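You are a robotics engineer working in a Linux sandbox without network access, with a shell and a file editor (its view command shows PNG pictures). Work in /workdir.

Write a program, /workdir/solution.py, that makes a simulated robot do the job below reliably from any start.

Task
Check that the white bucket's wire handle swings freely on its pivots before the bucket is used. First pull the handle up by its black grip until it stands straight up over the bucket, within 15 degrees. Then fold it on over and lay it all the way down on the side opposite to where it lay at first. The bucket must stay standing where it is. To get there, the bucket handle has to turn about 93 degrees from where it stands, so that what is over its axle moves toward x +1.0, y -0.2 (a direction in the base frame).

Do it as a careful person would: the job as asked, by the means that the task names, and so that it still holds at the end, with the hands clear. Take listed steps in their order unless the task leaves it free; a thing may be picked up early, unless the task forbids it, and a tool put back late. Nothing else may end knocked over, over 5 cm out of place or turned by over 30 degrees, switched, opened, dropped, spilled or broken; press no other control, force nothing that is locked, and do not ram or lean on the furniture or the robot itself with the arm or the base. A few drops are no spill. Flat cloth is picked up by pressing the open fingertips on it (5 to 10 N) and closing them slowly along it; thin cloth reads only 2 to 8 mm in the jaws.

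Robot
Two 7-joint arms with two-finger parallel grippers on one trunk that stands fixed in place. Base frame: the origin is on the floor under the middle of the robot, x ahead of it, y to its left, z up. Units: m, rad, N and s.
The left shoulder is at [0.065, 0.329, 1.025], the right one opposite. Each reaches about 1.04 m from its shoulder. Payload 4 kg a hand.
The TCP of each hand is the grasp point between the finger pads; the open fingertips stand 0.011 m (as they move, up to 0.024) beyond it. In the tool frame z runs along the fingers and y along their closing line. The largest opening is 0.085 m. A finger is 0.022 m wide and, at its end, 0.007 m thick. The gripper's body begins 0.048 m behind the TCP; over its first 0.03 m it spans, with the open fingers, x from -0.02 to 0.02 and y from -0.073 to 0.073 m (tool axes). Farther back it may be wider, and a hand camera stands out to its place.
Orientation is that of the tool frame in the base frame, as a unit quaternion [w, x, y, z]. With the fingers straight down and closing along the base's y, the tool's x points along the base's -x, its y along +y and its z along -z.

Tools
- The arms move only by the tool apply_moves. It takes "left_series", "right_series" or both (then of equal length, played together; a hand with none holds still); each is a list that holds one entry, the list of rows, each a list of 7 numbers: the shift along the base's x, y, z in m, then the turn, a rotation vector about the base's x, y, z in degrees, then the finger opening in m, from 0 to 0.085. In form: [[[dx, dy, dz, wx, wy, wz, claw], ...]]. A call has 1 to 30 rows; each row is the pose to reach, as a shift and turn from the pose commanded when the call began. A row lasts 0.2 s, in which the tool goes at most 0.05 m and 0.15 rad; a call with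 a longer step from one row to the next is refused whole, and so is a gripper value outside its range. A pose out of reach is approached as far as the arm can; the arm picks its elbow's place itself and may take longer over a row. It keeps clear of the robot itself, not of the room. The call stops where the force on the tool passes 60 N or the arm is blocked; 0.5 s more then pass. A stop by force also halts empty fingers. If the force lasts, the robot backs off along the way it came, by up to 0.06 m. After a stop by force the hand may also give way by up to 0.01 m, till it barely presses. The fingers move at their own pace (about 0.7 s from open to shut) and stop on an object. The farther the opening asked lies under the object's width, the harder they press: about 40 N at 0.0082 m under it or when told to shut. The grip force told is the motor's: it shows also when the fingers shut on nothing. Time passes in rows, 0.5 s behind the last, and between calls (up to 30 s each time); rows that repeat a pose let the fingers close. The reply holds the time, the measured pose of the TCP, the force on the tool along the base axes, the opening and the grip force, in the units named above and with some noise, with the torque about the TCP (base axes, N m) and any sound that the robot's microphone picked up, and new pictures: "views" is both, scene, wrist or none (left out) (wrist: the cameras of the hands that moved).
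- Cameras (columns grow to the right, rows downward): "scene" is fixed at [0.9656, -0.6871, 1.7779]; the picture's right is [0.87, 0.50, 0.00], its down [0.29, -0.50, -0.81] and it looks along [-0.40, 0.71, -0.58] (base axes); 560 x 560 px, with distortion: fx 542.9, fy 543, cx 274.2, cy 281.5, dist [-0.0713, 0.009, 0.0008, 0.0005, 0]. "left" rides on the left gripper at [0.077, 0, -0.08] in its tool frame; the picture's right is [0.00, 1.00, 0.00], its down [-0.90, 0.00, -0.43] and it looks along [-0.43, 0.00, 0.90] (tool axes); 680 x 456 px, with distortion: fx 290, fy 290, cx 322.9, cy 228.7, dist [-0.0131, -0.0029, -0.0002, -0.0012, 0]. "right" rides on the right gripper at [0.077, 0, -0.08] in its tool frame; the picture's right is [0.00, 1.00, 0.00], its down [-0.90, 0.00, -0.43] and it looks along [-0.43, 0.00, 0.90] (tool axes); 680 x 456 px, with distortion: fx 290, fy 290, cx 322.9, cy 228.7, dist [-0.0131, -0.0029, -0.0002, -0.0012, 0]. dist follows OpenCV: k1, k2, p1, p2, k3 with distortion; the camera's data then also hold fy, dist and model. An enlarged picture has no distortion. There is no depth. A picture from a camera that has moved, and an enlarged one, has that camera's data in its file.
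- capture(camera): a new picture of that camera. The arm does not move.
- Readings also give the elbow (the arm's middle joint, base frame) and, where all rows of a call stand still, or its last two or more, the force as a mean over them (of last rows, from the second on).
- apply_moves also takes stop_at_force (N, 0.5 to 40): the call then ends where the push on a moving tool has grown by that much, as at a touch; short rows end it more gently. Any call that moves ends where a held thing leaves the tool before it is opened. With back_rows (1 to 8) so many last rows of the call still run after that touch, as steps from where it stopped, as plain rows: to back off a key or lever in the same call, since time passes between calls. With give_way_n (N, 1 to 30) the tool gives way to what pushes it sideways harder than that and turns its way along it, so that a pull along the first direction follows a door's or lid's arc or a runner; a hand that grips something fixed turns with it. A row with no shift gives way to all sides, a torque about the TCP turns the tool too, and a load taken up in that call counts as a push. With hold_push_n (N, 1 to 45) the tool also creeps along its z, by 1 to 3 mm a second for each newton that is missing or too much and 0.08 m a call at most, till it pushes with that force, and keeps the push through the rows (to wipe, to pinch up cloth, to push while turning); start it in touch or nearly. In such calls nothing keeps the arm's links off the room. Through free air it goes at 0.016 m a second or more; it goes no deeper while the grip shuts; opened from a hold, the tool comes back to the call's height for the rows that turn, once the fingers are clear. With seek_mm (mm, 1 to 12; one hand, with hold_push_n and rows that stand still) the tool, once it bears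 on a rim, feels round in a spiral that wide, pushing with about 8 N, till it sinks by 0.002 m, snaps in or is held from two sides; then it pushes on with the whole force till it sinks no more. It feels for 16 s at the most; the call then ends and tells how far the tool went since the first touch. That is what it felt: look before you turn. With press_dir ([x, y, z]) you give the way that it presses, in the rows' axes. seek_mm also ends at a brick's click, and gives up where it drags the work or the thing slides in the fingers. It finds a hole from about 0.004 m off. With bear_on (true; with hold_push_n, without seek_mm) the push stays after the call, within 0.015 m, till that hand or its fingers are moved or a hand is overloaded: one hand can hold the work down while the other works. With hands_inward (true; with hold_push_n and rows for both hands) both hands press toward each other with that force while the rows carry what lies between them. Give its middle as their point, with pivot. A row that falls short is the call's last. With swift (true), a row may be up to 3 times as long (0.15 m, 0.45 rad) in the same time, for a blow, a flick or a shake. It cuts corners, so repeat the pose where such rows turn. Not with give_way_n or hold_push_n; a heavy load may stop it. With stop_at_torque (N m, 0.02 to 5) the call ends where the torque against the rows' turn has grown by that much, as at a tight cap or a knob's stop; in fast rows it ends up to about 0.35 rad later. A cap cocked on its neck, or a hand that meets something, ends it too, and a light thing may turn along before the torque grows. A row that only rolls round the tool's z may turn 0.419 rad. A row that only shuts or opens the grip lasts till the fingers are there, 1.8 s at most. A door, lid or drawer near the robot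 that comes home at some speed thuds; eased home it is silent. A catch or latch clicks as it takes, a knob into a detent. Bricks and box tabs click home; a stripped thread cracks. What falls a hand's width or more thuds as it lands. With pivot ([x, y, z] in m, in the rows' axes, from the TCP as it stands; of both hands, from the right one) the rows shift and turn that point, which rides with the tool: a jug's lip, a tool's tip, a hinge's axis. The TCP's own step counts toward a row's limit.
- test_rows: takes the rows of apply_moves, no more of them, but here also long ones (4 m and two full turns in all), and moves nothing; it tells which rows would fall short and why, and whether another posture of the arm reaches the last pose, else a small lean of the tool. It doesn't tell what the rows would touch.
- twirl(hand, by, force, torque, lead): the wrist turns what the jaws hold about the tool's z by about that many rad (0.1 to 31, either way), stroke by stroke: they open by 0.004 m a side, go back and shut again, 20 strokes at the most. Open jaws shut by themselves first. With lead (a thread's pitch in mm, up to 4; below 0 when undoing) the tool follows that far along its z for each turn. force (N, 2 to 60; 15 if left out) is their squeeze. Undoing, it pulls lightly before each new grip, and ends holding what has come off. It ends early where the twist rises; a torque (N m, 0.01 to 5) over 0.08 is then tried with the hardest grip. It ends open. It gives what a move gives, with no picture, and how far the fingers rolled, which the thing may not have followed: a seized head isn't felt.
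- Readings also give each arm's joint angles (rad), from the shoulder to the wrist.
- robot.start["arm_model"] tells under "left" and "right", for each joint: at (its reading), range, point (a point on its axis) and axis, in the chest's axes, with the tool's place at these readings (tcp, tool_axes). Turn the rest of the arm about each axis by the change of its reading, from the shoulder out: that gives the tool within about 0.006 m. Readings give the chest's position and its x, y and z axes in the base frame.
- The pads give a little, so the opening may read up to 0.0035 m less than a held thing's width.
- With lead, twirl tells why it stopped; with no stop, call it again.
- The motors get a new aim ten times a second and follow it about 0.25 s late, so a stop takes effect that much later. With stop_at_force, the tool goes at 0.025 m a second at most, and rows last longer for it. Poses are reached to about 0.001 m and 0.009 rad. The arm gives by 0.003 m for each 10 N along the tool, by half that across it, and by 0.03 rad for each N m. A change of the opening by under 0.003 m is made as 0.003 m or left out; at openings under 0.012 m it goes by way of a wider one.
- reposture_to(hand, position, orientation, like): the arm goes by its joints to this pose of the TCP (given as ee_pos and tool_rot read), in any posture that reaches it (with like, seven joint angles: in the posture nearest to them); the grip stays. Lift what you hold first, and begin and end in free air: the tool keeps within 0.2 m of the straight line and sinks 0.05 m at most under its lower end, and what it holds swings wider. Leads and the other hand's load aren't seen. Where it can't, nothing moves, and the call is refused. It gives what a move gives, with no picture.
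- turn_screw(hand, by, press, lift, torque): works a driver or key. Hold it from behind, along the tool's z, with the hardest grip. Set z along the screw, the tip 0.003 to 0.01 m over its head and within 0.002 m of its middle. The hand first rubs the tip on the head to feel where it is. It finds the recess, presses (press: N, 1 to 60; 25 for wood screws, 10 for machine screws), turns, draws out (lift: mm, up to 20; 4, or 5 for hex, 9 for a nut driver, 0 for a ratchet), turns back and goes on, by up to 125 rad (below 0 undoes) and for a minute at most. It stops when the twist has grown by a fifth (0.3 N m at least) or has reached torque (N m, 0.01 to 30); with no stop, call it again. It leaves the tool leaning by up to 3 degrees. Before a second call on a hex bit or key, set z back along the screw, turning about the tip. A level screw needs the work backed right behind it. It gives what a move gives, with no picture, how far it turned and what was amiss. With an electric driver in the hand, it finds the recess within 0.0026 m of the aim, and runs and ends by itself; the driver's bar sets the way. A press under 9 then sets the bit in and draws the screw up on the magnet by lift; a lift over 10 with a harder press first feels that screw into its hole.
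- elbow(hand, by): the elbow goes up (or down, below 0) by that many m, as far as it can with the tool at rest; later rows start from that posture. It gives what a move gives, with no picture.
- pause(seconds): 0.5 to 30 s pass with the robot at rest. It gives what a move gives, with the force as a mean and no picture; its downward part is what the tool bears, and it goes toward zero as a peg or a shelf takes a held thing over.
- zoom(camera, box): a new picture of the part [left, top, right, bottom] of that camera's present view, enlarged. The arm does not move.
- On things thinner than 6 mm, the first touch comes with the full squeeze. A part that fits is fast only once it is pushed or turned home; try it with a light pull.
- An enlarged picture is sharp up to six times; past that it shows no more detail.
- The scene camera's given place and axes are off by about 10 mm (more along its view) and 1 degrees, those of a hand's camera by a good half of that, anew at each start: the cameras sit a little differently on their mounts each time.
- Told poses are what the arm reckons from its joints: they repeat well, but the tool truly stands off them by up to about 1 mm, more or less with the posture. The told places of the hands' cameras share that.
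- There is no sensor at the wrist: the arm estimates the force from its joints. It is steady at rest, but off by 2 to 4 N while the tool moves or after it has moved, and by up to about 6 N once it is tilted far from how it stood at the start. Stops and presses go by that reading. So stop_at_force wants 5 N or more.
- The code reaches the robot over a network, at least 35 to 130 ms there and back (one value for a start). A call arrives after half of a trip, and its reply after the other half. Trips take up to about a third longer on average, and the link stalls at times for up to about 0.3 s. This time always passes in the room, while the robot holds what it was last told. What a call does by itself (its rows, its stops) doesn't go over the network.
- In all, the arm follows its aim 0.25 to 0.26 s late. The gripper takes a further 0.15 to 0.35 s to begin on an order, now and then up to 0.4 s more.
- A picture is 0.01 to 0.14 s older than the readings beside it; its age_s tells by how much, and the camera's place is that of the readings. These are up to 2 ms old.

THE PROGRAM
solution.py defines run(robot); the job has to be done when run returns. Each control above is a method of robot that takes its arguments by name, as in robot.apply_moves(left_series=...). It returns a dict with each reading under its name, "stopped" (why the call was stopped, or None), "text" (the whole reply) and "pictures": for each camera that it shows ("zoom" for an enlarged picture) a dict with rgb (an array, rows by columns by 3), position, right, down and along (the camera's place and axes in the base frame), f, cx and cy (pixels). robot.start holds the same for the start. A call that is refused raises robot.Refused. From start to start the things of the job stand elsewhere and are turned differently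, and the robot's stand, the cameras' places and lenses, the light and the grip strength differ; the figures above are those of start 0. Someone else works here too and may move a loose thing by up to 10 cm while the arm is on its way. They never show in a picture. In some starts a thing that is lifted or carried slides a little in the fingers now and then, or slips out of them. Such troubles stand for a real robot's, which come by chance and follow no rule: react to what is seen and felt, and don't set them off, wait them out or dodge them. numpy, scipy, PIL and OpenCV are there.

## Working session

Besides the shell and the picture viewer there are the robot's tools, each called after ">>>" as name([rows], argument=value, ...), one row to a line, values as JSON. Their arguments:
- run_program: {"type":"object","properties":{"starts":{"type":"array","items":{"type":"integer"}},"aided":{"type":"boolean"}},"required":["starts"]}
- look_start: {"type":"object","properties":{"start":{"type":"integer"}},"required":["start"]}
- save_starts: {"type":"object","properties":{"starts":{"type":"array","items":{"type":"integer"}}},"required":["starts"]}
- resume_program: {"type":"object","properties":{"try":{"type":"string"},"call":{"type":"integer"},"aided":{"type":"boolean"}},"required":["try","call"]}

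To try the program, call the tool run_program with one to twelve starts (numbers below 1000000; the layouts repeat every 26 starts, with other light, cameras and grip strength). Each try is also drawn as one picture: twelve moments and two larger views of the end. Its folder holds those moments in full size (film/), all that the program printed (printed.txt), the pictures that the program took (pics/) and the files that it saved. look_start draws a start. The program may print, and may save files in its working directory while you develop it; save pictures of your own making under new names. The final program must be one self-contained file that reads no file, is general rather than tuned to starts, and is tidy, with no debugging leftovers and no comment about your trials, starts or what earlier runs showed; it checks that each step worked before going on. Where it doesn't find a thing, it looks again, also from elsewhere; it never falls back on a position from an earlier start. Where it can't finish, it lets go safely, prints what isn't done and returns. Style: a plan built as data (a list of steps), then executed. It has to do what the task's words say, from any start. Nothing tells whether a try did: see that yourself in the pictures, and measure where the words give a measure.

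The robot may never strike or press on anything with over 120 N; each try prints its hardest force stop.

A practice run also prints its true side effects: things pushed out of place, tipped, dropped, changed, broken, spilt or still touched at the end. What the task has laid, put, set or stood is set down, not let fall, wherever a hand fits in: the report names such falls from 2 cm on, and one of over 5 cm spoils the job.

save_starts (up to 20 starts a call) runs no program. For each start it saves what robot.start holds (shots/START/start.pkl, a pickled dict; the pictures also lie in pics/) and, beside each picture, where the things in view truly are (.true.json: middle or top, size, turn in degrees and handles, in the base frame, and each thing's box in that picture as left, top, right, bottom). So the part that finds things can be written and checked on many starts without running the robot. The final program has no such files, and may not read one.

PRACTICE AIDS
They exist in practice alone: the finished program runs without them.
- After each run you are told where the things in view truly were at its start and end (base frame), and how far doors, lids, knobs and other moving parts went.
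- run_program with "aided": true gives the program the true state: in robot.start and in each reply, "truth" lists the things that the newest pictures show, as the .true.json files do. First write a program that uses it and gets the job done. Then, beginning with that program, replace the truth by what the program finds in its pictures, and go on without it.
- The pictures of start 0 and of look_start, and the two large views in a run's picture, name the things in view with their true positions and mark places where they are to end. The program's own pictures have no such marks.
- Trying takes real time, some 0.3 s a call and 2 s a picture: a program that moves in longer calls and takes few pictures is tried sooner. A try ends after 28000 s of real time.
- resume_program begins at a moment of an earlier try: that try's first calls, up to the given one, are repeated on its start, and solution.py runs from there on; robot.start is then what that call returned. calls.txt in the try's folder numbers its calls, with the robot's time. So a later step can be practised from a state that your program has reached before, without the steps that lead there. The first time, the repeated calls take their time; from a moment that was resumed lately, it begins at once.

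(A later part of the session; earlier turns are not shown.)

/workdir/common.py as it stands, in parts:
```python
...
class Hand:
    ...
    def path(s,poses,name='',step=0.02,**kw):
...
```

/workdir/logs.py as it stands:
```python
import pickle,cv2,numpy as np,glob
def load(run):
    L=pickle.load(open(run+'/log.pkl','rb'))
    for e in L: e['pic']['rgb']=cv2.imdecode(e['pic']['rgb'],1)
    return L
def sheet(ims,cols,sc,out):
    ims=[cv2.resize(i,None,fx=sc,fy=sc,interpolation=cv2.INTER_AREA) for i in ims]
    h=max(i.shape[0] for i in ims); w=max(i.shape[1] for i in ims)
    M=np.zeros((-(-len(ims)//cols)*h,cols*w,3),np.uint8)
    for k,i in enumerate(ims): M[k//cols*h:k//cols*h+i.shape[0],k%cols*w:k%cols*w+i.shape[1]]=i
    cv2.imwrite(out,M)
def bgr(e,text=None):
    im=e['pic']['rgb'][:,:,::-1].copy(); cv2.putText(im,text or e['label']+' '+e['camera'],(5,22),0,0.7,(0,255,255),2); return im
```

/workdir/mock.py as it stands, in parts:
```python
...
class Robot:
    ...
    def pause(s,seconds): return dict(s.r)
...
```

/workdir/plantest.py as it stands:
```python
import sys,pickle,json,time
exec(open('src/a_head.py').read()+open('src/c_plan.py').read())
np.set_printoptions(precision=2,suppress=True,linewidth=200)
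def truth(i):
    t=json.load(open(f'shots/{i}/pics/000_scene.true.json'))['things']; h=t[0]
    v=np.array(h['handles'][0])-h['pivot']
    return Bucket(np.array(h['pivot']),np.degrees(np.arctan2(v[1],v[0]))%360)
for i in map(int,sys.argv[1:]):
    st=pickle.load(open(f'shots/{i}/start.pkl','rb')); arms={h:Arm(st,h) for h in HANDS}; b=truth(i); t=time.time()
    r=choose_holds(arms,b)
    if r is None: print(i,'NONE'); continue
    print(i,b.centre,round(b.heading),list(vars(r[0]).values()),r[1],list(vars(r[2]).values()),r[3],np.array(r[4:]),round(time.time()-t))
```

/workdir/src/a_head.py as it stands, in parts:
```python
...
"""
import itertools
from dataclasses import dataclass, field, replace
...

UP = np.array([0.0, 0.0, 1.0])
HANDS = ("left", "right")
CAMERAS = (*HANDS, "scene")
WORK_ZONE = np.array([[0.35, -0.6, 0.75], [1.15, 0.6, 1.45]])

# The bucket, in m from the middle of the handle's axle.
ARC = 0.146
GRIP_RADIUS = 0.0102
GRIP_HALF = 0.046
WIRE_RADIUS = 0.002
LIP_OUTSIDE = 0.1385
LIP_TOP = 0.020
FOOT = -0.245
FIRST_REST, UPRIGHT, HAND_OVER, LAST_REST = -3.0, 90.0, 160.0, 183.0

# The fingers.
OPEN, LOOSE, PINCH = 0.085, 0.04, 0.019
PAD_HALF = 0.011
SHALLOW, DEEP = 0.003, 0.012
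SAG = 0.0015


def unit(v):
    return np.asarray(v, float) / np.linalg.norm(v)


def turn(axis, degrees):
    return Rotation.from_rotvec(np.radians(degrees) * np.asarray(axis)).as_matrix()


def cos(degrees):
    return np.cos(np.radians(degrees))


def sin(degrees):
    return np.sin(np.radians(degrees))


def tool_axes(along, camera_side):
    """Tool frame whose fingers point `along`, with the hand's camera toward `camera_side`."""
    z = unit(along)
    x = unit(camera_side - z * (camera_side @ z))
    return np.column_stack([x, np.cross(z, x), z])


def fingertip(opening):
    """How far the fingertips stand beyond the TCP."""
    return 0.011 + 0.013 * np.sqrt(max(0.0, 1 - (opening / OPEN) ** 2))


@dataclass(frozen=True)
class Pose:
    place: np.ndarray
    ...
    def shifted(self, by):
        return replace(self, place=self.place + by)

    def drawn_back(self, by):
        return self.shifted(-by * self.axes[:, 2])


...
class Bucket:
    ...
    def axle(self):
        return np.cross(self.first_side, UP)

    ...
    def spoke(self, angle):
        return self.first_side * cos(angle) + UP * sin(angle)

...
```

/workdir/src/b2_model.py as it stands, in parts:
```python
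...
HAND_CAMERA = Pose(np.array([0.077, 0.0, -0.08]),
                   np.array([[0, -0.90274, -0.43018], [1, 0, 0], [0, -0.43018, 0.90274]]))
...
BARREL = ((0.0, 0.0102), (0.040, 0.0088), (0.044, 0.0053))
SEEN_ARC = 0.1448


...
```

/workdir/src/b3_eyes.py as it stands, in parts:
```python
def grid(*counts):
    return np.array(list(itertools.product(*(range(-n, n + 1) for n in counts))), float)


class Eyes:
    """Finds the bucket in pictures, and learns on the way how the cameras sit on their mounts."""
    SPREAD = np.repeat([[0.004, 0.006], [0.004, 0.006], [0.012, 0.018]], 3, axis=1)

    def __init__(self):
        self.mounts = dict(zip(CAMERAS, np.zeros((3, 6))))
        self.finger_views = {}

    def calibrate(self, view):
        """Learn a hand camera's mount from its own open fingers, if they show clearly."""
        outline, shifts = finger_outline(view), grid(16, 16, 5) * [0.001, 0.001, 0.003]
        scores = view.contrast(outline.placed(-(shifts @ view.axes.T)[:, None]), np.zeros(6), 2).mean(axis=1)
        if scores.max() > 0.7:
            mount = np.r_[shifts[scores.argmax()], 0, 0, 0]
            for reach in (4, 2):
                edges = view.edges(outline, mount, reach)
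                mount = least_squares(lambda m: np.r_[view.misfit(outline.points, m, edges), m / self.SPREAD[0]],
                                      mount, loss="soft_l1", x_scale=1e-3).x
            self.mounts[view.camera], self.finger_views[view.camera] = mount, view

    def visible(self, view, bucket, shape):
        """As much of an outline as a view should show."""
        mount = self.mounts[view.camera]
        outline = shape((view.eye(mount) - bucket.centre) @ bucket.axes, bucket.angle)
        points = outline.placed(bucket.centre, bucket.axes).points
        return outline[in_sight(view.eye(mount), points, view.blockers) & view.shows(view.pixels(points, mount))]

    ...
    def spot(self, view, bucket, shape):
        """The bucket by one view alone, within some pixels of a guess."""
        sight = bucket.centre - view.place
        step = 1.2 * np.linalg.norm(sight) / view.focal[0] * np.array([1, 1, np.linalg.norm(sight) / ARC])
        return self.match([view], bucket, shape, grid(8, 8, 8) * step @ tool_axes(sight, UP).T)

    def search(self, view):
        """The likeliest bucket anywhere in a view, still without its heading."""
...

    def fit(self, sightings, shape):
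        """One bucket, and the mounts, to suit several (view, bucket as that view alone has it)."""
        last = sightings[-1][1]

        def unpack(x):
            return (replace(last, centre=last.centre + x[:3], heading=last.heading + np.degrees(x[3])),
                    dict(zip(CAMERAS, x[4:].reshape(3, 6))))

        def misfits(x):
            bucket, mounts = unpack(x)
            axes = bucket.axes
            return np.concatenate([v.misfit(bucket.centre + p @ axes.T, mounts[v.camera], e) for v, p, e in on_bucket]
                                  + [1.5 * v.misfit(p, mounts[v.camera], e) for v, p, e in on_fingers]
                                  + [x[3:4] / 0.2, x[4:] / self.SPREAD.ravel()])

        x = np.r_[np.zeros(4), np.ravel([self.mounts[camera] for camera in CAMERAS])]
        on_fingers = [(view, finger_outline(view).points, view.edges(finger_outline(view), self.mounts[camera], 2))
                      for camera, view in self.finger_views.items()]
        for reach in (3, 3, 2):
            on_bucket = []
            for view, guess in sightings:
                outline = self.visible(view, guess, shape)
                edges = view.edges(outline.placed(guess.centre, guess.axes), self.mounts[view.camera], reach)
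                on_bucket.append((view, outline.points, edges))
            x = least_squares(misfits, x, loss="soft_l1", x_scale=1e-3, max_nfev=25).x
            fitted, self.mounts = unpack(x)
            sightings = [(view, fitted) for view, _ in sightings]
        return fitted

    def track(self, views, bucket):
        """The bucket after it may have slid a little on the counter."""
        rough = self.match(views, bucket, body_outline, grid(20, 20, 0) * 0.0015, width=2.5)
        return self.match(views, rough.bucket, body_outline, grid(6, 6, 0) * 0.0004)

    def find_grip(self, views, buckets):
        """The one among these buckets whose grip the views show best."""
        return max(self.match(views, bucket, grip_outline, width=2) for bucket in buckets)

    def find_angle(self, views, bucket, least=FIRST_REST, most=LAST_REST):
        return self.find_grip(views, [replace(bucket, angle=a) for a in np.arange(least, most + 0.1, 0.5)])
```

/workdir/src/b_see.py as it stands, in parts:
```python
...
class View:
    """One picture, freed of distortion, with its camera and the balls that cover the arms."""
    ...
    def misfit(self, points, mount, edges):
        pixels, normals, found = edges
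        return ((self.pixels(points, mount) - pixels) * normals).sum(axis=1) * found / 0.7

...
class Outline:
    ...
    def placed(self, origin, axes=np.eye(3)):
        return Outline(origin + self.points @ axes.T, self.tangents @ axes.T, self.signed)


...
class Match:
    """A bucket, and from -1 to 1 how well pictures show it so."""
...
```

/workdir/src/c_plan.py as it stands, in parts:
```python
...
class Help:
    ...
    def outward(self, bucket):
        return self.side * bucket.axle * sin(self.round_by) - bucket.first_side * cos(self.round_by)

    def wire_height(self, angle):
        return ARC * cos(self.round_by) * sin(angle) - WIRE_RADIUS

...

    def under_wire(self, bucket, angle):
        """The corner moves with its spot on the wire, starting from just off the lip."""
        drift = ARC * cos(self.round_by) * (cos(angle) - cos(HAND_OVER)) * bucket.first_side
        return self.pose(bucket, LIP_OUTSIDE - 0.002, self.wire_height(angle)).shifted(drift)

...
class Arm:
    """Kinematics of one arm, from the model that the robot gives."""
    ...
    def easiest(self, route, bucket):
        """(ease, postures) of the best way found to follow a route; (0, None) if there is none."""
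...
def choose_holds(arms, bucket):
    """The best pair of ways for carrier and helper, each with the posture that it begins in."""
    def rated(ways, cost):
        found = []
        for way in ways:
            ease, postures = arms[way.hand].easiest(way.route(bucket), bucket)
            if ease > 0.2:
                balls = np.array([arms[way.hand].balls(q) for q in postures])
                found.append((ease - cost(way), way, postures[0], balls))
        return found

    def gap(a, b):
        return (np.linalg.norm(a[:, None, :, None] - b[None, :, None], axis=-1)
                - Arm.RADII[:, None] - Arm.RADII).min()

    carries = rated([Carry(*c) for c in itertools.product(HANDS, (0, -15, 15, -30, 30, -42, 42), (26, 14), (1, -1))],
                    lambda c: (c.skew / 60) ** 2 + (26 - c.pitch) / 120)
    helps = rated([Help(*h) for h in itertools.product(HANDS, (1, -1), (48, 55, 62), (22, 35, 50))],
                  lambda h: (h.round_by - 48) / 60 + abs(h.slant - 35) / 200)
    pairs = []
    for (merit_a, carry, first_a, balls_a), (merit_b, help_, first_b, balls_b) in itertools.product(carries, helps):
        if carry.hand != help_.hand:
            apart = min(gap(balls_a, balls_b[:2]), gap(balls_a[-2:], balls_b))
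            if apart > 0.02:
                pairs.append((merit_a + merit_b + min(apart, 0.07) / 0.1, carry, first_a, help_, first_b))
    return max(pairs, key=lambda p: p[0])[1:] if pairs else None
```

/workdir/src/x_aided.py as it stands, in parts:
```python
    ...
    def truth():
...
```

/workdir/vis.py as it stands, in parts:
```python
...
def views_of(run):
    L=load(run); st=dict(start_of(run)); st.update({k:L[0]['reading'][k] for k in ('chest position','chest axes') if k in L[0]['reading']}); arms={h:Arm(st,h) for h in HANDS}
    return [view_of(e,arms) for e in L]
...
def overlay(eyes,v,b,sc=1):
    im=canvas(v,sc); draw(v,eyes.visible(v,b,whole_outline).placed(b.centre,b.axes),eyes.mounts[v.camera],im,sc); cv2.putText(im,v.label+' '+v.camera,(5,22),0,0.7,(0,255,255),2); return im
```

```bash
cd /workdir && python - <<'EOF'
s=open('src/a_head.py').read()
old=s[s.index('UP = np'):s.index('def unit')]
new='''UP = np.array([0.0, 0.0, 1.0])
HANDS = ("left", "right")
CAMERAS = ("scene", *HANDS)
WORK_ZONE = np.array([[0.35, -0.6, 0.75], [1.15, 0.6, 1.45]])
# Places for the left hand's camera to look from (the right one's are mirrored): x, y, height over the axle.
LOOKOUTS = ((0.36, 0.36, 0.27), (0.38, 0.24, 0.33), (0.46, 0.44, 0.31))

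# The bucket, in m from the middle of the handle's axle.
ARC = 0.1448
GRIP_RADIUS = 0.0102
WIRE_RADIUS = 0.002
LIP_OUTSIDE = 0.1385
LIP_TOP = 0.020
FOOT = -0.245

# Angles of the handle.
FIRST_REST, LIFTED, UPRIGHT, HAND_OVER, LOWEST_HELD, LAST_REST = -3.0, 24.0, 90.0, 158.0, 165.0, 183.0

# The fingers: openings, half a pad's width, and how far the fingertips go past the grip's axis.
OPEN, LOOSE, PINCH = 0.085, 0.04, 0.019
PAD_HALF = 0.011
SHALLOW, DEEP = 0.003, 0.013
SAG = 0.001


'''
s=s.replace(old,new); open('src/a_head.py','w').write(s)

s=open('src/b2_model.py').read()
s=s.replace("SEEN_ARC = 0.1448\n","").replace("SEEN_ARC","ARC"); open('src/b2_model.py','w').write(s)

s=open('src/b3_eyes.py').read()
s=s.replace("SPREAD = np.repeat([[0.004, 0.006], [0.004, 0.006], [0.012, 0.018]], 3, axis=1)","SPREAD = np.repeat([[0.012, 0.018], [0.004, 0.006], [0.004, 0.006]], 3, axis=1)").replace("m / self.SPREAD[0]","m / self.SPREAD[1]")
s=s.replace('''            on_bucket = []
            for view, guess in sightings:
                outline = self.visible(view, guess, shape)
                edges = view.edges(outline.placed(guess.centre, guess.axes), self.mounts[view.camera], reach)
                on_bucket.append((view, outline.points, edges))
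''','''            on_bucket = [self.pair_up(view, guess, shape, reach) for view, guess in sightings]
''')
s=s.replace('''    def fit(self, sightings, shape):''','''    def pair_up(self, view, bucket, shape, reach):
        """(view, points in the bucket's frame, the edges found near them)."""
        outline = self.visible(view, bucket, shape)
        return view, outline.points, view.edges(outline.placed(bucket.centre, bucket.axes), self.mounts[view.camera], reach)

    def fit(self, sightings, shape):''')
s=s[:s.index("    def track(")]+'''    def track(self, views, bucket):
        """The bucket after it may have slid a little on the counter."""
        def misfits(shift):
            return np.concatenate([v.misfit(bucket.centre + [*shift, 0] + p @ bucket.axes.T, self.mounts[v.camera], e)
                                   for v, p, e in pairs] + [shift / 0.003])

        bucket = self.match(views, bucket, body_outline, grid(20, 20, 0) * 0.0015, width=2.5).bucket
        for reach in (4, 3, 2):
            pairs = [self.pair_up(view, bucket, body_outline, reach) for view in views]
            shift = least_squares(misfits, np.zeros(2), loss="soft_l1", x_scale=1e-3).x
            bucket = replace(bucket, centre=bucket.centre + [*shift, 0])
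        return self.match(views, bucket, body_outline)

    def find_grip(self, views, buckets):
        """The one among these buckets whose grip the views show best, give or take a few mm."""
        shifts = grid(2, 2, 0) * 0.0012
        return max(Match(self.match(views, b, grip_outline, shifts, width=2).score, b) for b in buckets)
'''
open('src/b3_eyes.py','w').write(s)

s=open('src/c_plan.py').read()
old=s[s.index('@dataclass(frozen=True)\nclass Carry'):s.index('@dataclass(frozen=True)\nclass Help')]
new='''def lookout(hand, place, centre):
    """The pose that puts a hand's camera at one of the LOOKOUTS, facing the bucket."""
    camera = np.array(place) * [1, 1 if hand == "left" else -1, 1] + centre[2] * UP
    sight = unit(centre - camera)
    axes = tool_axes(turn(unit(np.cross(sight, UP)), 25) @ sight, UP)
    return Pose(camera - axes @ HAND_CAMERA.place, axes)


@dataclass(frozen=True)
class Carry:
    """How the carrier comes at the grip: skewed off the spoke and, once it holds it, pitched down."""
    hand: str
    skew: float
    pitch: float
    camera_side: int

    def pose(self, bucket, angle, depth, opening, pitch=0.0):
        """The lower pad against the grip, its leading corner `depth` past the grip's axis."""
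        tilt = turn(bucket.axle, pitch)
        along = bucket.axle * sin(self.skew) - bucket.first_side * cos(self.skew)
        axes = tilt @ tool_axes(along, self.camera_side * np.cross(UP, along))
        past = (depth - PAD_HALF * abs(sin(self.skew))) / cos(self.skew)
        aim = bucket.grip(angle) - 0.015 * sin(self.skew) * bucket.axle
        rise = max(0.0, opening / 2 - GRIP_RADIUS) * (tilt @ UP)
        return Pose(aim + rise + axes[:, 2] * (past - fingertip(opening)), axes, opening)

    def waiting(self, bucket):
        return self.pose(bucket, bucket.angle - 3, SHALLOW, OPEN, self.pitch).drawn_back(0.05)

    def parked(self, bucket, height=0.15):
        return self.waiting(bucket).shifted(height * cos(bucket.angle) * UP)

    def scooping(self, bucket):
        """The lower finger goes under the grip and lifts it, holding back while it passes the lip."""
        angles = np.arange(FIRST_REST - 3, LIFTED + 1, 1.5)
        depths = np.interp(angles, [0, 8, 16, LIFTED], [SHALLOW, -0.0015, -0.0015, DEEP])
        poses = [self.pose(bucket, angle, depth, OPEN) for angle, depth in zip(angles, depths)]
        return [poses[0].drawn_back(0.03), *poses]

    def narrowing(self, bucket):
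        return [self.pose(bucket, LIFTED, DEEP, opening) for opening in np.linspace(OPEN, 0.026, 16)]

    def holding(self, bucket, angle, opening=PINCH):
        """The hand keeps a little low at the top, so as not to lift the bucket, and after it follows
        the grip, which rolls toward the fingertips."""
        sag = SAG * np.interp(angle, [45, 75, 120, 150], [0, 1, 1, 0])
        depth = DEEP + np.interp(angle, [UPRIGHT, 135], [0, 0.005])
        pitch = np.interp(angle, [LIFTED, 80], [0, self.pitch])
        return self.pose(bucket, angle, depth, opening, pitch).shifted(-sag * bucket.spoke(angle))

    def swinging(self, bucket, start, end):
        return [self.holding(bucket, angle) for angle in np.linspace(start, end, 2 + int(abs(end - start) / 2.5))]

    def cleared(self, bucket):
        return self.holding(bucket, HAND_OVER, LOOSE).drawn_back(0.08).shifted(0.03 * UP)

    def route(self, bucket):
        swing = [self.holding(bucket, angle) for angle in np.linspace(bucket.angle, HAND_OVER, 9)]
        return [self.parked(bucket), self.waiting(bucket), *swing, self.cleared(bucket)]


'''
s=s.replace(old,new)
s=s.replace('''    def under_wire(self, bucket, angle):
        """The corner moves with its spot on the wire, starting from just off the lip."""''','''    def under_wire(self, bucket, angle, nudge):
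        """The corner moves with its spot on the wire; at the hand-over it is `nudge` inside the lip's edge."""''').replace("self.pose(bucket, LIP_OUTSIDE - 0.002, self.wire_height(angle))","self.pose(bucket, LIP_OUTSIDE - nudge, self.wire_height(angle))")
s=s.replace("(48, 55, 62)","(48, 55)")
open('src/c_plan.py','w').write(s)
EOF
cat > src/d_rig.py <<'EOF'


# ---------------------------------------------------------------- moving

class Setback(Exception):
    """A step didn't work out."""


class Rig:
    """The robot's hands, moved by absolute poses, and its cameras."""

    def __init__(self, robot):
        self.robot, self.reading = robot, robot.start
        self.arms = {hand: Arm(robot.start, hand) for hand in HANDS}
        self.aim = {hand: self.pose(hand) for hand in HANDS}

    def pose(self, hand):
        w, x, y, z = self.reading[f"{hand}_tool_rot"]
        return Pose(np.array(self.reading[f"{hand}_ee_pos"]), Rotation.from_quat([x, y, z, w]).as_matrix(),
                    min(OPEN, self.reading[f"{hand}_gripper_width"]))

    def holds_grip(self, hand):
        return (PINCH + 0.0005 < self.reading[f"{hand}_gripper_width"] < 2 * GRIP_RADIUS + 0.004
                and self.reading[f"{hand}_finger_force"] > 0.7)

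    def view(self, camera):
        blockers = [arm.blockers(np.array(self.reading[f"{hand}_joint angles"]), self.pose(hand), hand == camera)
                    for hand, arm in self.arms.items()]
        return View(camera, self.robot.capture(camera=camera)["pictures"][camera], np.concatenate(blockers))

    def _call(self, hand, goal, control, /, **arguments):
        try:
            self.reading = control(**arguments)
        except self.robot.Refused as refusal:
            raise Setback(f"the {hand} arm refused a move: {refusal}") from None
        now = self.pose(hand)
        missed = np.linalg.norm(now.place - goal.place)
        if self.reading["stopped"] or missed > 0.006:
            self.aim[hand] = replace(now, opening=goal.opening)
            raise Setback(f"the {hand} hand ended {missed:.3f} m off its aim ({self.reading['stopped']})")
        self.aim[hand] = goal

    def move(self, hand, *goals, step=0.02):
        """Go through the poses in straight lines, at most `step` m a row."""
        way = [self.aim[hand]]
        for goal in goals:
            last = way[-1]
            twist = Rotation.from_matrix(goal.axes @ last.axes.T).as_rotvec()
            count = 1 + int(max(np.linalg.norm(goal.place - last.place) / step, np.linalg.norm(twist) / 0.1))
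            way += [Pose(last.place + part * (goal.place - last.place),
                         Rotation.from_rotvec(part * twist).as_matrix() @ last.axes, goal.opening)
                    for part in np.arange(1, count + 1) / count]
        for first in range(0, len(way) - 1, 30):
            origin, *poses = way[first:first + 31]
            rows = [[*map(float, p.place - origin.place),
                     *map(float, Rotation.from_matrix(p.axes @ origin.axes.T).as_rotvec(degrees=True)),
                     float(p.opening)] for p in poses]
            self._call(hand, poses[-1], self.robot.apply_moves, views="none", **{f"{hand}_series": [rows]})

    def carry(self, hand, poses):
        """Move with the grip pinched. Its turning in the pads can end a call as if it were lost."""
        while poses:
            try:
                self.move(hand, *poses)
                poses = []
            except Setback:
                if "left the tool" not in str(self.reading["stopped"]):
                    raise
                poses = poses[1 + int(np.argmin([np.linalg.norm(p.place - self.aim[hand].place) for p in poses])):]
            if not self.holds_grip(hand):
                raise Setback("the grip slipped out of the fingers")

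    def swing(self, hand, goal, joints):
        """Go by the joints to a pose in free air, ending in about this posture."""
        x, y, z, w = Rotation.from_matrix(goal.axes).as_quat().tolist()
        self._call(hand, replace(goal, opening=self.aim[hand].opening), self.robot.reposture_to, hand=hand,
                   position=goal.place.tolist(), orientation=[w, x, y, z], like=joints.tolist())
EOF
cat > src/e_job.py <<'EOF'


# ---------------------------------------------------------------- the job

class Job:
    """The steps of the job. Each checks its result and raises Setback where that is wanting."""

    def __init__(self, robot):
        self.rig, self.eyes = Rig(robot), Eyes()
        self.lookouts = itertools.cycle(LOOKOUTS)
        self.bucket = self.carry = self.help = None
        self.views = []
        self.hands_near = []
        self.nudge = 0.0
        self.touched = self.stood_upright = self.laid_over = False

    def refine(self, *cameras):
        """Add new pictures to those that place the bucket."""
        views = [self.rig.view(camera) for camera in cameras]
        matches = [self.eyes.spot(view, self.bucket, whole_outline) for view in views]
        if min(matches).score > 0.5:
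            fitted = self.eyes.fit([(view, self.bucket) for view in self.views]
                                   + [(view, match.bucket) for view, match in zip(views, matches)], whole_outline)
            if np.linalg.norm(fitted.centre - self.bucket.centre) < 0.008:
                self.bucket, self.views = fitted, self.views + views
                return
        raise Setback("the bucket isn't where it was seen")

    def measure(self, angle, give_or_take):
        """The bucket as all cameras show it now, with its handle somewhere about this angle."""
        for _ in range(2):
            views = [self.rig.view(camera) for camera in CAMERAS]
            body = self.eyes.track(views, replace(self.bucket, angle=angle))
            angles = np.unique(np.clip(angle + np.arange(-give_or_take, give_or_take + 1), FIRST_REST, LAST_REST))
            grip = self.eyes.find_grip(views, [replace(body.bucket, angle=a) for a in angles])
            if body.score > 0.5 and grip.score > 0.4:
                return grip.bucket
        raise Setback(f"the pictures don't show the handle near {angle:.0f} degrees")

    def learn_mounts(self):
        for hand in HANDS:
            if self.bucket is None and hand not in self.eyes.finger_views:
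                self.rig.move(hand, replace(self.rig.aim[hand], opening=OPEN).shifted(np.array([-0.02, 0, 0.11])))
                self.eyes.calibrate(self.rig.view(hand))

    def look_round(self):
        """(view, bucket) for those views, from the next lookouts, that agree on where the bucket is."""
        match, place = self.eyes.search(self.rig.view("scene")), next(self.lookouts)
        guess = match.bucket if match.score > 0.6 else Bucket(WORK_ZONE.mean(axis=0), 0.0)
        for hand in HANDS:
            pose = lookout(hand, place, guess.centre)
            _, postures = self.rig.arms[hand].easiest([pose], guess)
            if postures is None:
                raise Setback(f"the {hand} arm doesn't reach its lookout")
            self.rig.swing(hand, pose, postures[0])
        sightings = []
        for view in map(self.rig.view, CAMERAS):
            if view.camera in HANDS and view.camera not in self.eyes.finger_views:
                self.eyes.calibrate(view)
            match = self.eyes.search(view)
            if match.score > 0.6:
                sightings.append((view, match.bucket))
        return max(([s for s in sightings if np.linalg.norm(s[1].centre - bucket.centre) < 0.08]
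                    for _, bucket in sightings), key=len, default=[])

    def survey(self):
        sightings = self.look_round()
        if len(sightings) < 2:
            raise Setback("fewer than two cameras show the bucket")
        self.views = [view for view, _ in sightings]
        body = self.eyes.fit(sightings, rough_outline)
        if self.touched:
            headings, angles = self.bucket.heading + np.arange(-60, 61, 2), (FIRST_REST, 87, UPRIGHT, 93, LAST_REST)
        else:
            headings, angles = np.arange(0, 360, 2), (FIRST_REST,)
        grip = self.eyes.find_grip(self.views, [Bucket(body.centre, h, a) for h in headings for a in angles])
        if grip.score < 0.55:
            raise Setback("the pictures don't show the grip")
        self.bucket = self.eyes.fit([(view, grip.bucket) for view in self.views], whole_outline)
        self.laid_over = self.bucket.angle == LAST_REST

    def approach(self):
        holds = choose_holds(self.rig.arms, self.bucket)
        if holds is None:
            raise Setback("the arms don't reach all of the handle's way")
        self.carry, carry_posture, self.help, help_posture = holds
        self.rig.swing(self.help.hand, self.help.parked(self.bucket), help_posture)
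        self.rig.swing(self.carry.hand, self.carry.parked(self.bucket), carry_posture)
        self.refine(*HANDS)
        self.hands_near = [self.carry]
        for height in (0.06, 0.0):
            self.rig.move(self.carry.hand, self.carry.parked(self.bucket, height))
            self.refine(self.carry.hand)

    def take_grip(self):
        hand, self.touched = self.carry.hand, True
        if self.bucket.angle == FIRST_REST:
            self.rig.move(hand, *self.carry.scooping(self.bucket), step=0.008)
            self.bucket = replace(self.measure(LIFTED, 8), angle=LIFTED)
            self.rig.move(hand, *self.carry.narrowing(self.bucket), step=0.005)
        else:
            around = replace(self.carry.holding(self.bucket, self.bucket.angle), opening=LOOSE)
            self.rig.move(hand, around.drawn_back(0.05), around, step=0.008)
        self.rig.move(hand, *[self.carry.holding(self.bucket, self.bucket.angle)] * 6)
        if not self.rig.holds_grip(hand):
            raise Setback("the fingers closed on nothing")

    def turn_to(self, angle):
        self.rig.carry(self.carry.hand, self.carry.swinging(self.bucket, self.bucket.angle, angle))
        self.bucket = replace(self.bucket, angle=angle)

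    def stand_upright(self):
        aim = UPRIGHT
        for _ in range(3):
            self.turn_to(aim)
            lean = self.measure(UPRIGHT, 25).angle - UPRIGHT
            if abs(lean) <= 7:
                self.rig.robot.pause(seconds=1.5)
                self.stood_upright = True
                return
            aim -= lean
        raise Setback(f"the handle leans by {abs(lean):.0f} degrees")

    def fold_over(self):
        self.turn_to(HAND_OVER)

    def loosen(self):
        """Open the carrier's fingers a little, leaving the grip lying on the lower one."""
        openings = [*np.arange(0.023, LOOSE, 0.004), LOOSE, LOOSE, LOOSE]
        self.rig.move(self.carry.hand, *[self.carry.holding(self.bucket, self.bucket.angle, o) for o in openings])

    def hand_over(self):
        """The helper's finger slides up the lip, which puts it under the wire, and lifts that a little."""
        self.loosen()
        planned, hand = self.bucket, self.help.hand
        self.bucket = self.measure(HAND_OVER, 12)
        self.hands_near = [self.carry, self.help]
        for self.nudge in (0.002, 0.004, 0.006):
            self.rig.move(hand, self.help.waiting(self.bucket))
            self.bucket = self.measure(HAND_OVER, 12)
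            self.rig.move(hand, self.help.pose(self.bucket, LIP_OUTSIDE + 0.012, 0.015), step=0.01)
            self.rig.move(hand, self.help.pose(self.bucket, LIP_OUTSIDE - self.nudge, 0.015),
                          self.help.under_wire(self.bucket, self.bucket.angle - 5, self.nudge), step=0.003)
            if self.measure(HAND_OVER, 12).angle < self.bucket.angle - 2.5:
                break
            self.rig.move(hand, self.rig.aim[hand].shifted(0.03 * self.help.outward(self.bucket)), step=0.005)
        else:
            self.withdraw(self.help)
            self.rig.move(self.carry.hand, self.carry.holding(planned, LOWEST_HELD, LOOSE), step=0.004)
        self.withdraw(self.carry)

    def lay_down(self):
        if self.help in self.hands_near:
            angles = np.arange(self.bucket.angle - 5, LAST_REST + 6, 1.2)
            self.rig.move(self.help.hand, *[self.help.under_wire(self.bucket, a, self.nudge) for a in angles])
            self.withdraw(self.help)
        angle = self.measure(LAST_REST, 30).angle
        if angle < LAST_REST - 5:
            raise Setback(f"the handle is still {LAST_REST - angle:.0f} degrees short of lying down")
        self.laid_over = True

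    def withdraw(self, way):
        """Take a hand out from under the handle and park it."""
        here = self.rig.aim[way.hand]
        if way is self.carry:
            out = here.drawn_back(0.06)
            onward = [out.shifted(UP * max(0.0, self.bucket.centre[2] + 0.15 - out.place[2]))]
        else:
            out, onward = here.shifted(0.03 * way.outward(self.bucket)), [way.waiting(self.bucket)]
        self.rig.move(way.hand, out, step=0.006)
        self.rig.move(way.hand, *onward, way.parked(replace(self.bucket, angle=FIRST_REST)))
        self.hands_near.remove(way)

    def put_back(self):
        """Lower a pinched handle to its first rest again."""
        self.turn_to(LIFTED)
        self.rig.move(self.carry.hand, *self.carry.narrowing(self.bucket)[::-1], step=0.005)
        self.rig.move(self.carry.hand, *self.carry.scooping(self.bucket)[::-1], step=0.008)

    def let_go(self):
        """After a setback: set down what is held and take the hands away from the bucket."""
        with suppress(Setback):
            if self.hands_near and self.rig.holds_grip(self.carry.hand):
                self.put_back()
        for way in list(self.hands_near):
            with suppress(Setback):
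                here = self.rig.aim[way.hand]
                self.rig.move(way.hand, *[replace(here, opening=max(here.opening, LOOSE))] * 3)
                self.withdraw(way)


PLAN = (
    ("learn how the hand cameras sit", Job.learn_mounts),
    ("find the bucket and its grip", Job.survey),
    ("bring the hands up to the bucket", Job.approach),
    ("take the handle by its grip", Job.take_grip),
    ("stand the handle upright", Job.stand_upright),
    ("fold the handle over", Job.fold_over),
    ("pass the handle to the other hand", Job.hand_over),
    ("lay the handle down on the other side", Job.lay_down),
)
ATTEMPTS = 6


def run(robot):
    job = Job(robot)
    for _ in range(ATTEMPTS):
        steps = list(PLAN)
        try:
            while steps and not job.laid_over:
                steps[0][1](job)
                steps.pop(0)
        except Setback as setback:
            print(f"Could not {steps[0][0]}: {setback}.")
            job.let_go()
        if job.laid_over:
            print("The handle lies on the other side." if job.stood_upright else
                  "The handle lies on the other side, but went over before it was seen to stand upright.")
            return
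    print("Not done: " + "; ".join(name for name, _ in steps) + ".")
EOF
sed -i 's/^import itertools$/import itertools\nfrom contextlib import suppress/' src/a_head.py
cat > src/x_dev.py <<'EOF'


# ================= development wrapper (not part of the final program)
import pickle, time
LOG, DEV = [], dict(label="start")
ERRS = {}
_run = run


class Spy:
    def __init__(self, robot):
        self.robot, self.start, self.Refused, self.last = robot, robot.start, robot.Refused, robot.start
        self.note(robot.start)

    def note(self, got):
        for t in got.get("truth", []):
            if t["name"] == "bucket handle":
                v = np.array(t["handles"][0]) - t["pivot"]
                head = np.degrees(np.arctan2(v[1], v[0])) + (180 if t["now"] < 0 else 0)
                if abs(t["now"]) < 45:
                    head = DEV["truth"].heading
                DEV["truth"] = Bucket(np.array(t["pivot"]), head % 360, 90 - t["now"])
                DEV.setdefault("first", DEV["truth"])
            if t["name"] == "bucket":
                DEV["tilt"] = t["tilt"]

    def capture(self, camera):
        got = self.robot.capture(camera=camera)
        self.note(got)
        p = dict(got["pictures"][camera]); p["rgb"] = cv2.imencode(".png", p["rgb"])[1]
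        b = DEV.get("truth", Bucket(np.zeros(3), 0))
        LOG.append(dict(label=DEV["label"], camera=camera, pic=p, reading={k: v for k, v in self.last.items() if k not in ("pictures", "arm_model")},
                        centre=b.centre, heading=b.heading, angle=b.angle))
        return got

    def __getattr__(self, name):
        def call(**k):
            self.last = getattr(self.robot, name)(**k)
            if self.last.get("stopped"):
                print("   STOP", self.last["stopped"][:70])
            return self.last
        return call


def tell(job, what, b, extra=""):
    r = job.rig.robot.last
    text = f"{what:8s} t{r['clock']:.0f}"
    if "truth" in DEV and b is not None:
        T = DEV["truth"]
        text += " err %.1f %.1f %.1f h%.1f" % (*(1000 * (b.centre - T.centre)), (b.heading - T.heading + 180) % 360 - 180)
        text += " a %.0f/%.1f moved %.0f %.0f %.0f tilt %s" % (b.angle, T.angle, *(1000 * (T.centre - DEV["first"].centre)), DEV["tilt"])
    elif b is not None:
        text += " at %.4f %.4f %.4f h%.1f a%.0f" % (*b.centre, b.heading, b.angle)
    print(text, extra)


def wrap(cls, name, after):
    inner = getattr(cls, name)
    def outer(self, *a, **k):
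        out = inner(self, *a, **k)
        after(self, out, *a)
        return out
    setattr(cls, name, outer)


SC = []
wrap(Eyes, "track", lambda s, m, *a: SC.append(m.score))
wrap(Eyes, "find_grip", lambda s, m, *a: SC.append(m.score))
wrap(Eyes, "search", lambda s, m, *a: SC.append(m.score))
def scores():
    out = " ".join(f"{s:.2f}" for s in SC); SC.clear(); return out
wrap(Job, "measure", lambda job, b, *a: tell(job, DEV["label"][:8], b, scores()))
wrap(Job, "turn_to", lambda job, _, a: print("   pinch", a, *[job.rig.reading[job.carry.hand + k] for k in ("_gripper_width", "_finger_force")]))


def labelled(f):
    def step(job):
        DEV["label"], DEV["job"] = f.__name__, job
        f(job)
        if f.__name__ in ("survey", "approach"):
            tell(job, f.__name__, job.bucket, scores() + ("" if job.carry is None else f" {list(vars(job.carry).values())} {list(vars(job.help).values())[:4]}"))
        if f.__name__ in HOOKS:
            HOOKS[f.__name__](job)
    return step


HOOKS = {}
PLAN = tuple((n, labelled(f)) for n, f in PLAN)


def run(robot):
    try:
        _run(Spy(robot))
    finally:
        pickle.dump(LOG, open("log.pkl", "wb"))
        pickle.dump({k: v for k, v in robot.start.items() if k != "pictures"}, open("start.pkl", "wb"))
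EOF
cat > build.sh <<'EOF'
#!/bin/bash
cd /workdir; cat src/a_head.py src/b_see.py src/b2_model.py src/b3_eyes.py src/c_plan.py src/d_rig.py src/e_job.py "$@" > solution.py; python -c "import ast;ast.parse(open('solution.py').read())"; wc -l solution.py
EOF
chmod +x build.sh; ./build.sh src/x_dev.py; python plantest.py 0 2>&1 | tail -1
```

```text
1027 solution.py
0 [0.77 0.01 1.15] 167 ['left', 0, 26, 1] [-0.32  0.56 -1.8   1.41 -1.58 -1.31  0.44] ['right', -1, 48, 22, 10.0] [-0.49  0.65 -0.49  0.84 -1.    1.05 -0.25] [] 2
```

```bash
cd /workdir && python plantest.py $(seq 0 25) | cut -c1-170
```

```text
0 [0.77 0.01 1.15] 167 ['left', 0, 26, 1] [-0.32  0.56 -1.8   1.41 -1.58 -1.31  0.44] ['right', -1, 48, 22, 10.0] [-0.49  0.65 -0.49  0.84 -1.    1.05 -0.25] [] 2
1 [0.67 0.01 1.15] 172 ['right', 0, 26, -1] [ 0.91  0.32 -0.47  1.14 -1.89 -1.55  0.17] ['left', 1, 55, 22, 10.0] [-0.51  0.8  -0.58  0.59 -0.92  1.38 -0.3 ] [] 3
2 [0.72 0.02 1.15] 213 ['right', -15, 26, -1] [-0.62  0.42 -1.9   1.54 -1.77 -1.11  0.58] ['left', 1, 48, 35, 10.0] [-0.36  0.26  0.07  1.41 -1.44  1.19  0.03] [] 2
3 [0.66 0.1  1.15] 156 ['left', -42, 26, 1] [-0.59  0.21 -0.21  1.39 -1.2   1.58 -0.29] ['right', -1, 48, 35, 10.0] [-0.06  0.25  0.2   1.42 -1.47  1.18  0.03] [] 3
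4 [0.75 0.04 1.15] 184 ['right', 15, 26, -1] [-0.17  0.62 -1.83  1.39 -1.49 -1.34  0.33] ['left', 1, 55, 22, 10.0] [-0.56  0.76 -0.58  0.66 -0.89  1.2  -0.31] [] 2
5 [ 0.76 -0.04  1.15] 191 ['right', 0, 26, -1] [-0.38  0.59 -1.9   1.45 -1.54 -1.38  0.42] ['left', 1, 48, 22, 10.0] [-0.42  0.66 -0.46  0.82 -1.    1.04 -0.27] [] 2
6 [0.78 0.13 1.15] 102 ['left', 15, 26, 1] [-0.4   0.74 -0.02  0.42 -1.11  1.65 -0.3 ] ['right', -1, 48, 35, 10.0] [ 0.56  0.15 -0.56  1.57 -1.63 -1.13 -0.05] [] 1
7 [0.72 0.11 1.15] 211 ['right', 0, 14, -1] [-0.7   0.24 -1.63  1.71 -1.66 -0.43  0.25] ['left', 1, 48, 35, 10.0] [-0.88  0.49 -0.54  1.13 -1.14  1.22 -0.08] [] 2
8 [ 0.75 -0.04  1.15] 167 ['left', 0, 26, 1] [-0.09  0.6  -1.78  1.36 -1.47 -1.46  0.38] ['right', -1, 48, 22, 10.0] [-0.6   0.66 -0.56  0.84 -0.97  1.12 -0.24] [] 2
9 [0.74 0.04 1.15] 172 ['left', 15, 26, 1] [ 0.59  0.23 -0.51  1.28 -1.94 -1.31  0.36] ['right', -1, 55, 35, 10.0] [-0.44  0.79 -0.54  0.58 -0.92  1.29 -0.32] [] 2
10 [ 0.73 -0.06  1.15] 250 ['right', 0, 26, -1] [-0.56  0.69 -0.82  0.64 -0.53  1.51 -0.45] ['left', 1, 48, 35, 10.0] [-0.16 -0.26 -0.71  1.85 -1.98 -0.41  0.19] [] 1
11 [0.7  0.14 1.15] 176 ['left', 15, 26, 1] [ 0.08  0.05 -0.92  1.48 -2.01 -1.29  0.34] ['right', -1, 55, 35, 10.0] [-0.28  0.7  -0.4   0.73 -1.06  1.22 -0.25] [] 2
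12 [ 0.72 -0.11  1.15] 101 ['left', 15, 26, 1] [-0.06  0.4  -0.16  1.   -0.93  1.15 -0.3 ] ['right', -1, 55, 22, 10.0] [ 0.44 -0.08 -0.54  1.77 -1.76 -1.34 -0.09] [] 1
13 [ 0.72 -0.    1.15] 263 ['right', -15, 26, -1] [-0.23  0.54 -0.05  0.78 -1.07  1.5  -0.19] ['left', 1, 48, 35, 10.0] [ 0.42 -0.13 -0.58  1.8  -1.78 -1.08 -0.04] [] 1
14 [0.71 0.23 1.15] 178 ['left', -42, 26, 1] [-0.66  0.04 -0.1   1.57 -1.24  1.38 -0.33] ['right', -1, 48, 22, 10.0] [ 0.    0.7  -0.2   0.7  -1.11  1.01 -0.33] [] 3
15 [ 0.73 -0.06  1.15] 203 ['right', 30, 26, 1] [-0.09  0.13  0.14  1.41  1.98 -1.24 -0.41] ['left', 1, 48, 35, 10.0] [-0.45  0.49 -0.33  1.09 -1.21  1.1  -0.1 ] [] 2
16 [ 0.76 -0.07  1.15] 250 ['right', -15, 26, -1] [-0.27  0.38  0.01  1.03 -1.07  1.32 -0.18] ['left', 1, 48, 35, 10.0] [ 0.29 -0.12 -0.38  1.81 -1.75 -0.53  0.05] [] 1
17 [0.7  0.03 1.15] 99 ['left', 15, 26, 1] [-0.26  0.42  0.01  0.97 -1.11  1.48 -0.11] ['right', -1, 48, 35, 10.0] [-0.   -0.23 -0.89  1.81 -1.9  -0.91  0.02] [] 2
18 [0.74 0.16 1.15] 169 ['left', -42, 26, -1] [-0.04  0.19  0.5   1.42  1.81 -1.51 -0.32] ['right', -1, 48, 22, 10.0] [-0.14  0.54 -0.25  1.   -1.17  0.88 -0.21] [] 2
19 [0.73 0.17 1.15] 97 ['left', 30, 26, 1] [-0.58  0.44 -0.11  1.   -1.1   1.44  0.03] ['right', -1, 48, 50, 10.0] [ 0.54  0.05 -0.64  1.66 -1.66 -1.03 -0.05] [] 1
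20 [ 0.69 -0.01  1.15] 188 ['right', -15, 26, -1] [ 0.7   0.25 -0.59  1.26 -1.88 -1.47  0.28] ['left', 1, 55, 35, 10.0] [-0.58  0.68 -0.53  0.8  -1.02  1.32 -0.21] [] 2
21 [ 0.74 -0.05  1.15] 260 ['right', -15, 26, -1] [-0.29  0.56 -0.03  0.75 -1.08  1.51 -0.2 ] ['left', 1, 48, 35, 10.0] [ 0.44 -0.05 -0.54  1.75 -1.72 -1.01 -0.05] [] 1
22 [0.71 0.03 1.15] 173 ['left', 15, 26, 1] [ 0.64  0.23 -0.55  1.29 -1.92 -1.4   0.31] ['right', -1, 55, 35, 10.0] [-0.49  0.74 -0.53  0.68 -0.97  1.3  -0.27] [] 2
23 [0.78 0.12 1.15] 176 ['left', 15, 26, 1] [ 0.48  0.2  -0.44  1.31 -1.99 -1.21  0.4 ] ['right', -1, 55, 22, 10.0] [-0.2   0.67 -0.27  0.78 -1.09  0.99 -0.3 ] [] 2
24 [0.76 0.01 1.15] 107 ['left', 15, 26, 1] [-0.19  0.42 -0.03  0.98 -1.03  1.28 -0.22] ['right', -1, 48, 35, 10.0] [-0.03 -0.22 -0.53  1.86 -1.89 -0.42  0.15] [] 1
25 [0.78 0.01 1.15] 165 ['left', 0, 26, 1] [-0.39  0.51 -1.74  1.4  -1.67 -1.18  0.5 ] ['right', -1, 48, 22, 10.0] [-0.48  0.63 -0.48  0.87 -1.01  1.01 -0.25] [] 2
```

>>> run_program(starts=[0,17], aided=true)

```text
start 0: the program ran to its end; ended at 127 s after 52 calls; force stops 0; side effects: none; picture: runs/017_start0/film.png
truly, at the start (base frame, m): bucket handle middle [0.639, 0.037, 1.138], turned to 93.0 degrees (shut 93.0, open -93.0); bucket middle [0.768, 0.006, 1.032], turned -104.0 degrees
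truly, at the end (base frame, m): bucket handle middle [0.893, -0.025, 1.138], turned to -93.0 degrees (shut 93.0, open -93.0); bucket middle [0.765, 0.008, 1.032], turned -105.0 degrees; vibrating plate middle [1.02, -0.36, 0.989], slid to 0.0 (shut -0.002, open 0.005)
truly, parts that move: bucket handle turns from 93 (shut) to -93 (open) degrees: 93 at the start, -93 to 93 on the way, -93 at the end; vibrating plate slides from -2 (shut) to 5 (open) mm: 0 at the start, 0 to 0 on the way, 0 at the end
survey   t38 err 2.1 0.5 0.1 h-0.1 a -3/-3.0 moved 0 0 0 tilt 0 0.85 0.87 0.89 0.86 0.69
approach t72 err -0.2 -1.0 -0.8 h-0.2 a -3/-3.0 moved 0 0 0 tilt 0  ['left', 0, 26, 1] ['right', -1, 48, 22]
take_gri t79 err 0.0 -0.8 -0.8 h-0.2 a 24/24.0 moved 0 0 0 tilt 0 0.91 0.71
   pinch 90.0 0.0204 3.3
stand_up t91 err -0.3 -0.4 -0.8 h-0.2 a 92/88.9 moved -1 0 0 tilt 0 0.92 0.57
   STOP stopped in row 16 (left hand): the held thing left the tool; the comma
   pinch 158.0 0.02 3.5
hand_ove t102 err -1.1 -0.9 -0.8 h-0.5 a 159/158.5 moved -1 -1 0 tilt 0 0.81 0.68
hand_ove t105 err 0.7 0.7 -0.8 h-0.5 a 163/158.4 moved -1 -1 0 tilt 0 0.86 0.60
hand_ove t110 err 0.4 0.1 -0.8 h0.0 a 160/158.0 moved -1 1 0 tilt 0 0.79 0.52
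lay_down t127 err -0.0 -0.8 -0.8 h1.0 a 183/183.0 moved -3 2 0 tilt 0 0.85 0.89
The handle lies on the other side.

start 17: the program ran to its end; ended at 126 s after 51 calls; force stops 0; side effects: none; picture: runs/017_start17/film.png
truly, at the start (base frame, m): bucket handle middle [0.674, 0.158, 1.138], turned to 93.0 degrees (shut 93.0, open -93.0); bucket middle [0.696, 0.027, 1.032], turned -170.0 degrees
truly, at the end (base frame, m): bucket handle middle [0.72, -0.1, 1.138], turned to -93.0 degrees (shut 93.0, open -93.0); bucket middle [0.701, 0.031, 1.032], turned -172.0 degrees
truly, parts that move: bucket handle turns from 93 (shut) to -93 (open) degrees: 93 at the start, -93 to 93 on the way, -93 at the end; vibrating plate slides from -2 (shut) to 5 (open) mm: 0 at the start, 0 to 0 on the way, 0 at the end; vibrator switch turns from 0 (shut) to 50 (open) degrees: -0 at the start, -0 to -0 on the way, -0 at the end
survey   t36 err -0.7 1.4 0.9 h0.1 a -3/-3.0 moved 0 0 0 tilt 0 0.88 0.88 0.92 0.89 1.00
approach t64 err -0.4 1.1 0.1 h-0.2 a -3/-3.0 moved 0 0 0 tilt 0  ['left', 15, 26, 1] ['right', -1, 48, 35]
take_gri t70 err -0.5 1.0 0.1 h-0.3 a 24/24.0 moved 0 0 0 tilt 0 0.83 0.83
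   pinch 90.0 0.0203 3.3
stand_up t84 err -0.5 1.8 0.1 h-0.3 a 90/89.2 moved -1 1 0 tilt 0 0.84 0.79
   pinch 158.0 0.0203 3.5
hand_ove t96 err -0.7 1.6 0.1 h-0.9 a 158/158.6 moved 0 -1 0 tilt 0 0.83 0.76
hand_ove t99 err -0.6 1.9 0.1 h-0.9 a 158/158.5 moved 0 -1 0 tilt 0 0.84 0.83
hand_ove t106 err -0.1 1.5 0.1 h0.4 a 153/153.4 moved 4 2 0 tilt 0 0.86 0.77
lay_down t125 err -0.1 1.7 0.1 h1.0 a 183/183.0 moved 5 4 0 tilt 0 0.80 0.85
The handle lies on the other side.
```

```bash
cd /workdir && python - <<'EOF'
s=open('src/x_dev.py').read()
s=s.replace('''        pickle.dump(LOG, open("log.pkl", "wb"))''','''        pickle.dump(LOG, open("log.pkl", "wb"))
        pickle.dump(DEV["job"].eyes.mounts, open("mounts.pkl", "wb"))''')
open('src/x_dev.py','w').write(s)
EOF
cat >> vis.py <<'EOF'
def refit(r):
    """replay survey+approach on a dev log"""
    V=views_of(r); eyes=Eyes()
    if os.path.exists(r+'/fit2.pkl'):
        ce,h,eyes.mounts=pickle.load(open(r+'/fit2.pkl','rb')); return V,eyes,Bucket(ce,h)
    for v in V:
        if v.label in('learn_mounts','raised'): eyes.calibrate(v)
    look=[v for v in V if v.label in('survey','look')][-3:]
    b=eyes.fit([(v,eyes.search(v).bucket) for v in look],rough_outline); b=replace(b,heading=V[0].truth.heading); b=eyes.fit([(v,b) for v in look],whole_outline)
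    for v in V:
        if v.label in('approach','parked','waiting') and v.camera!='scene':
            b=eyes.fit([(u,b) for u in look]+[(v,eyes.spot(v,b,whole_outline).bucket)],whole_outline); look.append(v)
    pickle.dump((b.centre,b.heading,eyes.mounts),open(r+'/fit2.pkl','wb')); return V,eyes,b
EOF
cat > ov2.py <<'EOF'
exec(open('vis.py').read())
V,eyes,b=refit('runs/'+sys.argv[1]); vs=[v for v in V if v.label in sys.argv[2].split(',')]; ims=[]
for i in range(0,len(vs),3):
    g=vs[i:i+3]; m=eyes.track(g,replace(b,angle=g[0].truth.angle))
    for v in g:
        ims.append(overlay(eyes,v,m.bucket,1))
        print(v.camera,round(g[0].truth.angle,1),[(int(a),len(eyes.visible(v,replace(m.bucket,angle=a),grip_outline).points),float(round(eyes.find_grip([v],[replace(m.bucket,angle=a)]).score,2))) for a in round(g[0].truth.angle)+np.arange(-6,7,2)])
sheet(ims,3,1,'pics/ov.png')
EOF
python ov2.py 017_start0 hand_over
```

```text
scene 158.5 [(152, 21, 0.05999999865889549), (154, 22, -0.18000000715255737), (156, 26, 0.17000000178813934), (158, 28, 0.550000011920929), (160, 25, 0.7300000190734863), (162, 21, 0.7099999785423279), (164, 22, 0.6899999976158142)]
left 158.5 [(152, 41, 0.019999999552965164), (154, 42, 0.14000000059604645), (156, 41, 0.46000000834465027), (158, 38, 0.800000011920929), (160, 36, 0.38999998569488525), (162, 35, 0.36000001430511475), (164, 30, 0.49000000953674316)]
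right 158.5 [(152, 25, 0.36000001430511475), (154, 28, 0.23999999463558197), (156, 30, 0.6800000071525574), (158, 31, 0.8199999928474426), (160, 37, 0.8199999928474426), (162, 36, 0.6700000166893005), (164, 32, 0.6600000262260437)]
scene 158.4 [(152, 20, 0.10999999940395355), (154, 22, -0.36000001430511475), (156, 29, 0.41999998688697815), (158, 29, 0.5400000214576721), (160, 24, 0.7200000286102295), (162, 21, 0.7400000095367432), (164, 21, 0.6399999856948853)]
left 158.4 [(152, 42, -0.1599999964237213), (154, 43, 0.09000000357627869), (156, 40, 0.49000000953674316), (158, 38, 0.8299999833106995), (160, 37, 0.47999998927116394), (162, 36, 0.4000000059604645), (164, 30, 0.5699999928474426)]
right 158.4 [(152, 34, 0.029999999329447746), (154, 41, -0.07999999821186066), (156, 48, 0.28999999165534973), (158, 46, 0.47999998927116394), (160, 42, 0.25), (162, 35, 0.5400000214576721), (164, 30, 0.5099999904632568)]
scene 158.0 [(152, 19, 0.23000000417232513), (154, 22, -0.3400000035762787), (156, 26, 0.3799999952316284), (158, 28, 0.5400000214576721), (160, 22, 0.7699999809265137), (162, 21, 0.6200000047683716), (164, 19, 0.5199999809265137)]
left 158.0 [(152, 43, -0.09000000357627869), (154, 42, 0.1899999976158142), (156, 40, 0.5), (158, 37, 0.7699999809265137), (160, 36, 0.4099999964237213), (162, 35, 0.49000000953674316), (164, 30, 0.5699999928474426)]
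right 158.0 [(152, 32, -0.2800000011920929), (154, 39, 0.05000000074505806), (156, 48, 0.3799999952316284), (158, 45, 0.1899999976158142), (160, 42, 0.6399999856948853), (162, 36, 0.4699999988079071), (164, 32, 0.3199999928474426)]
```

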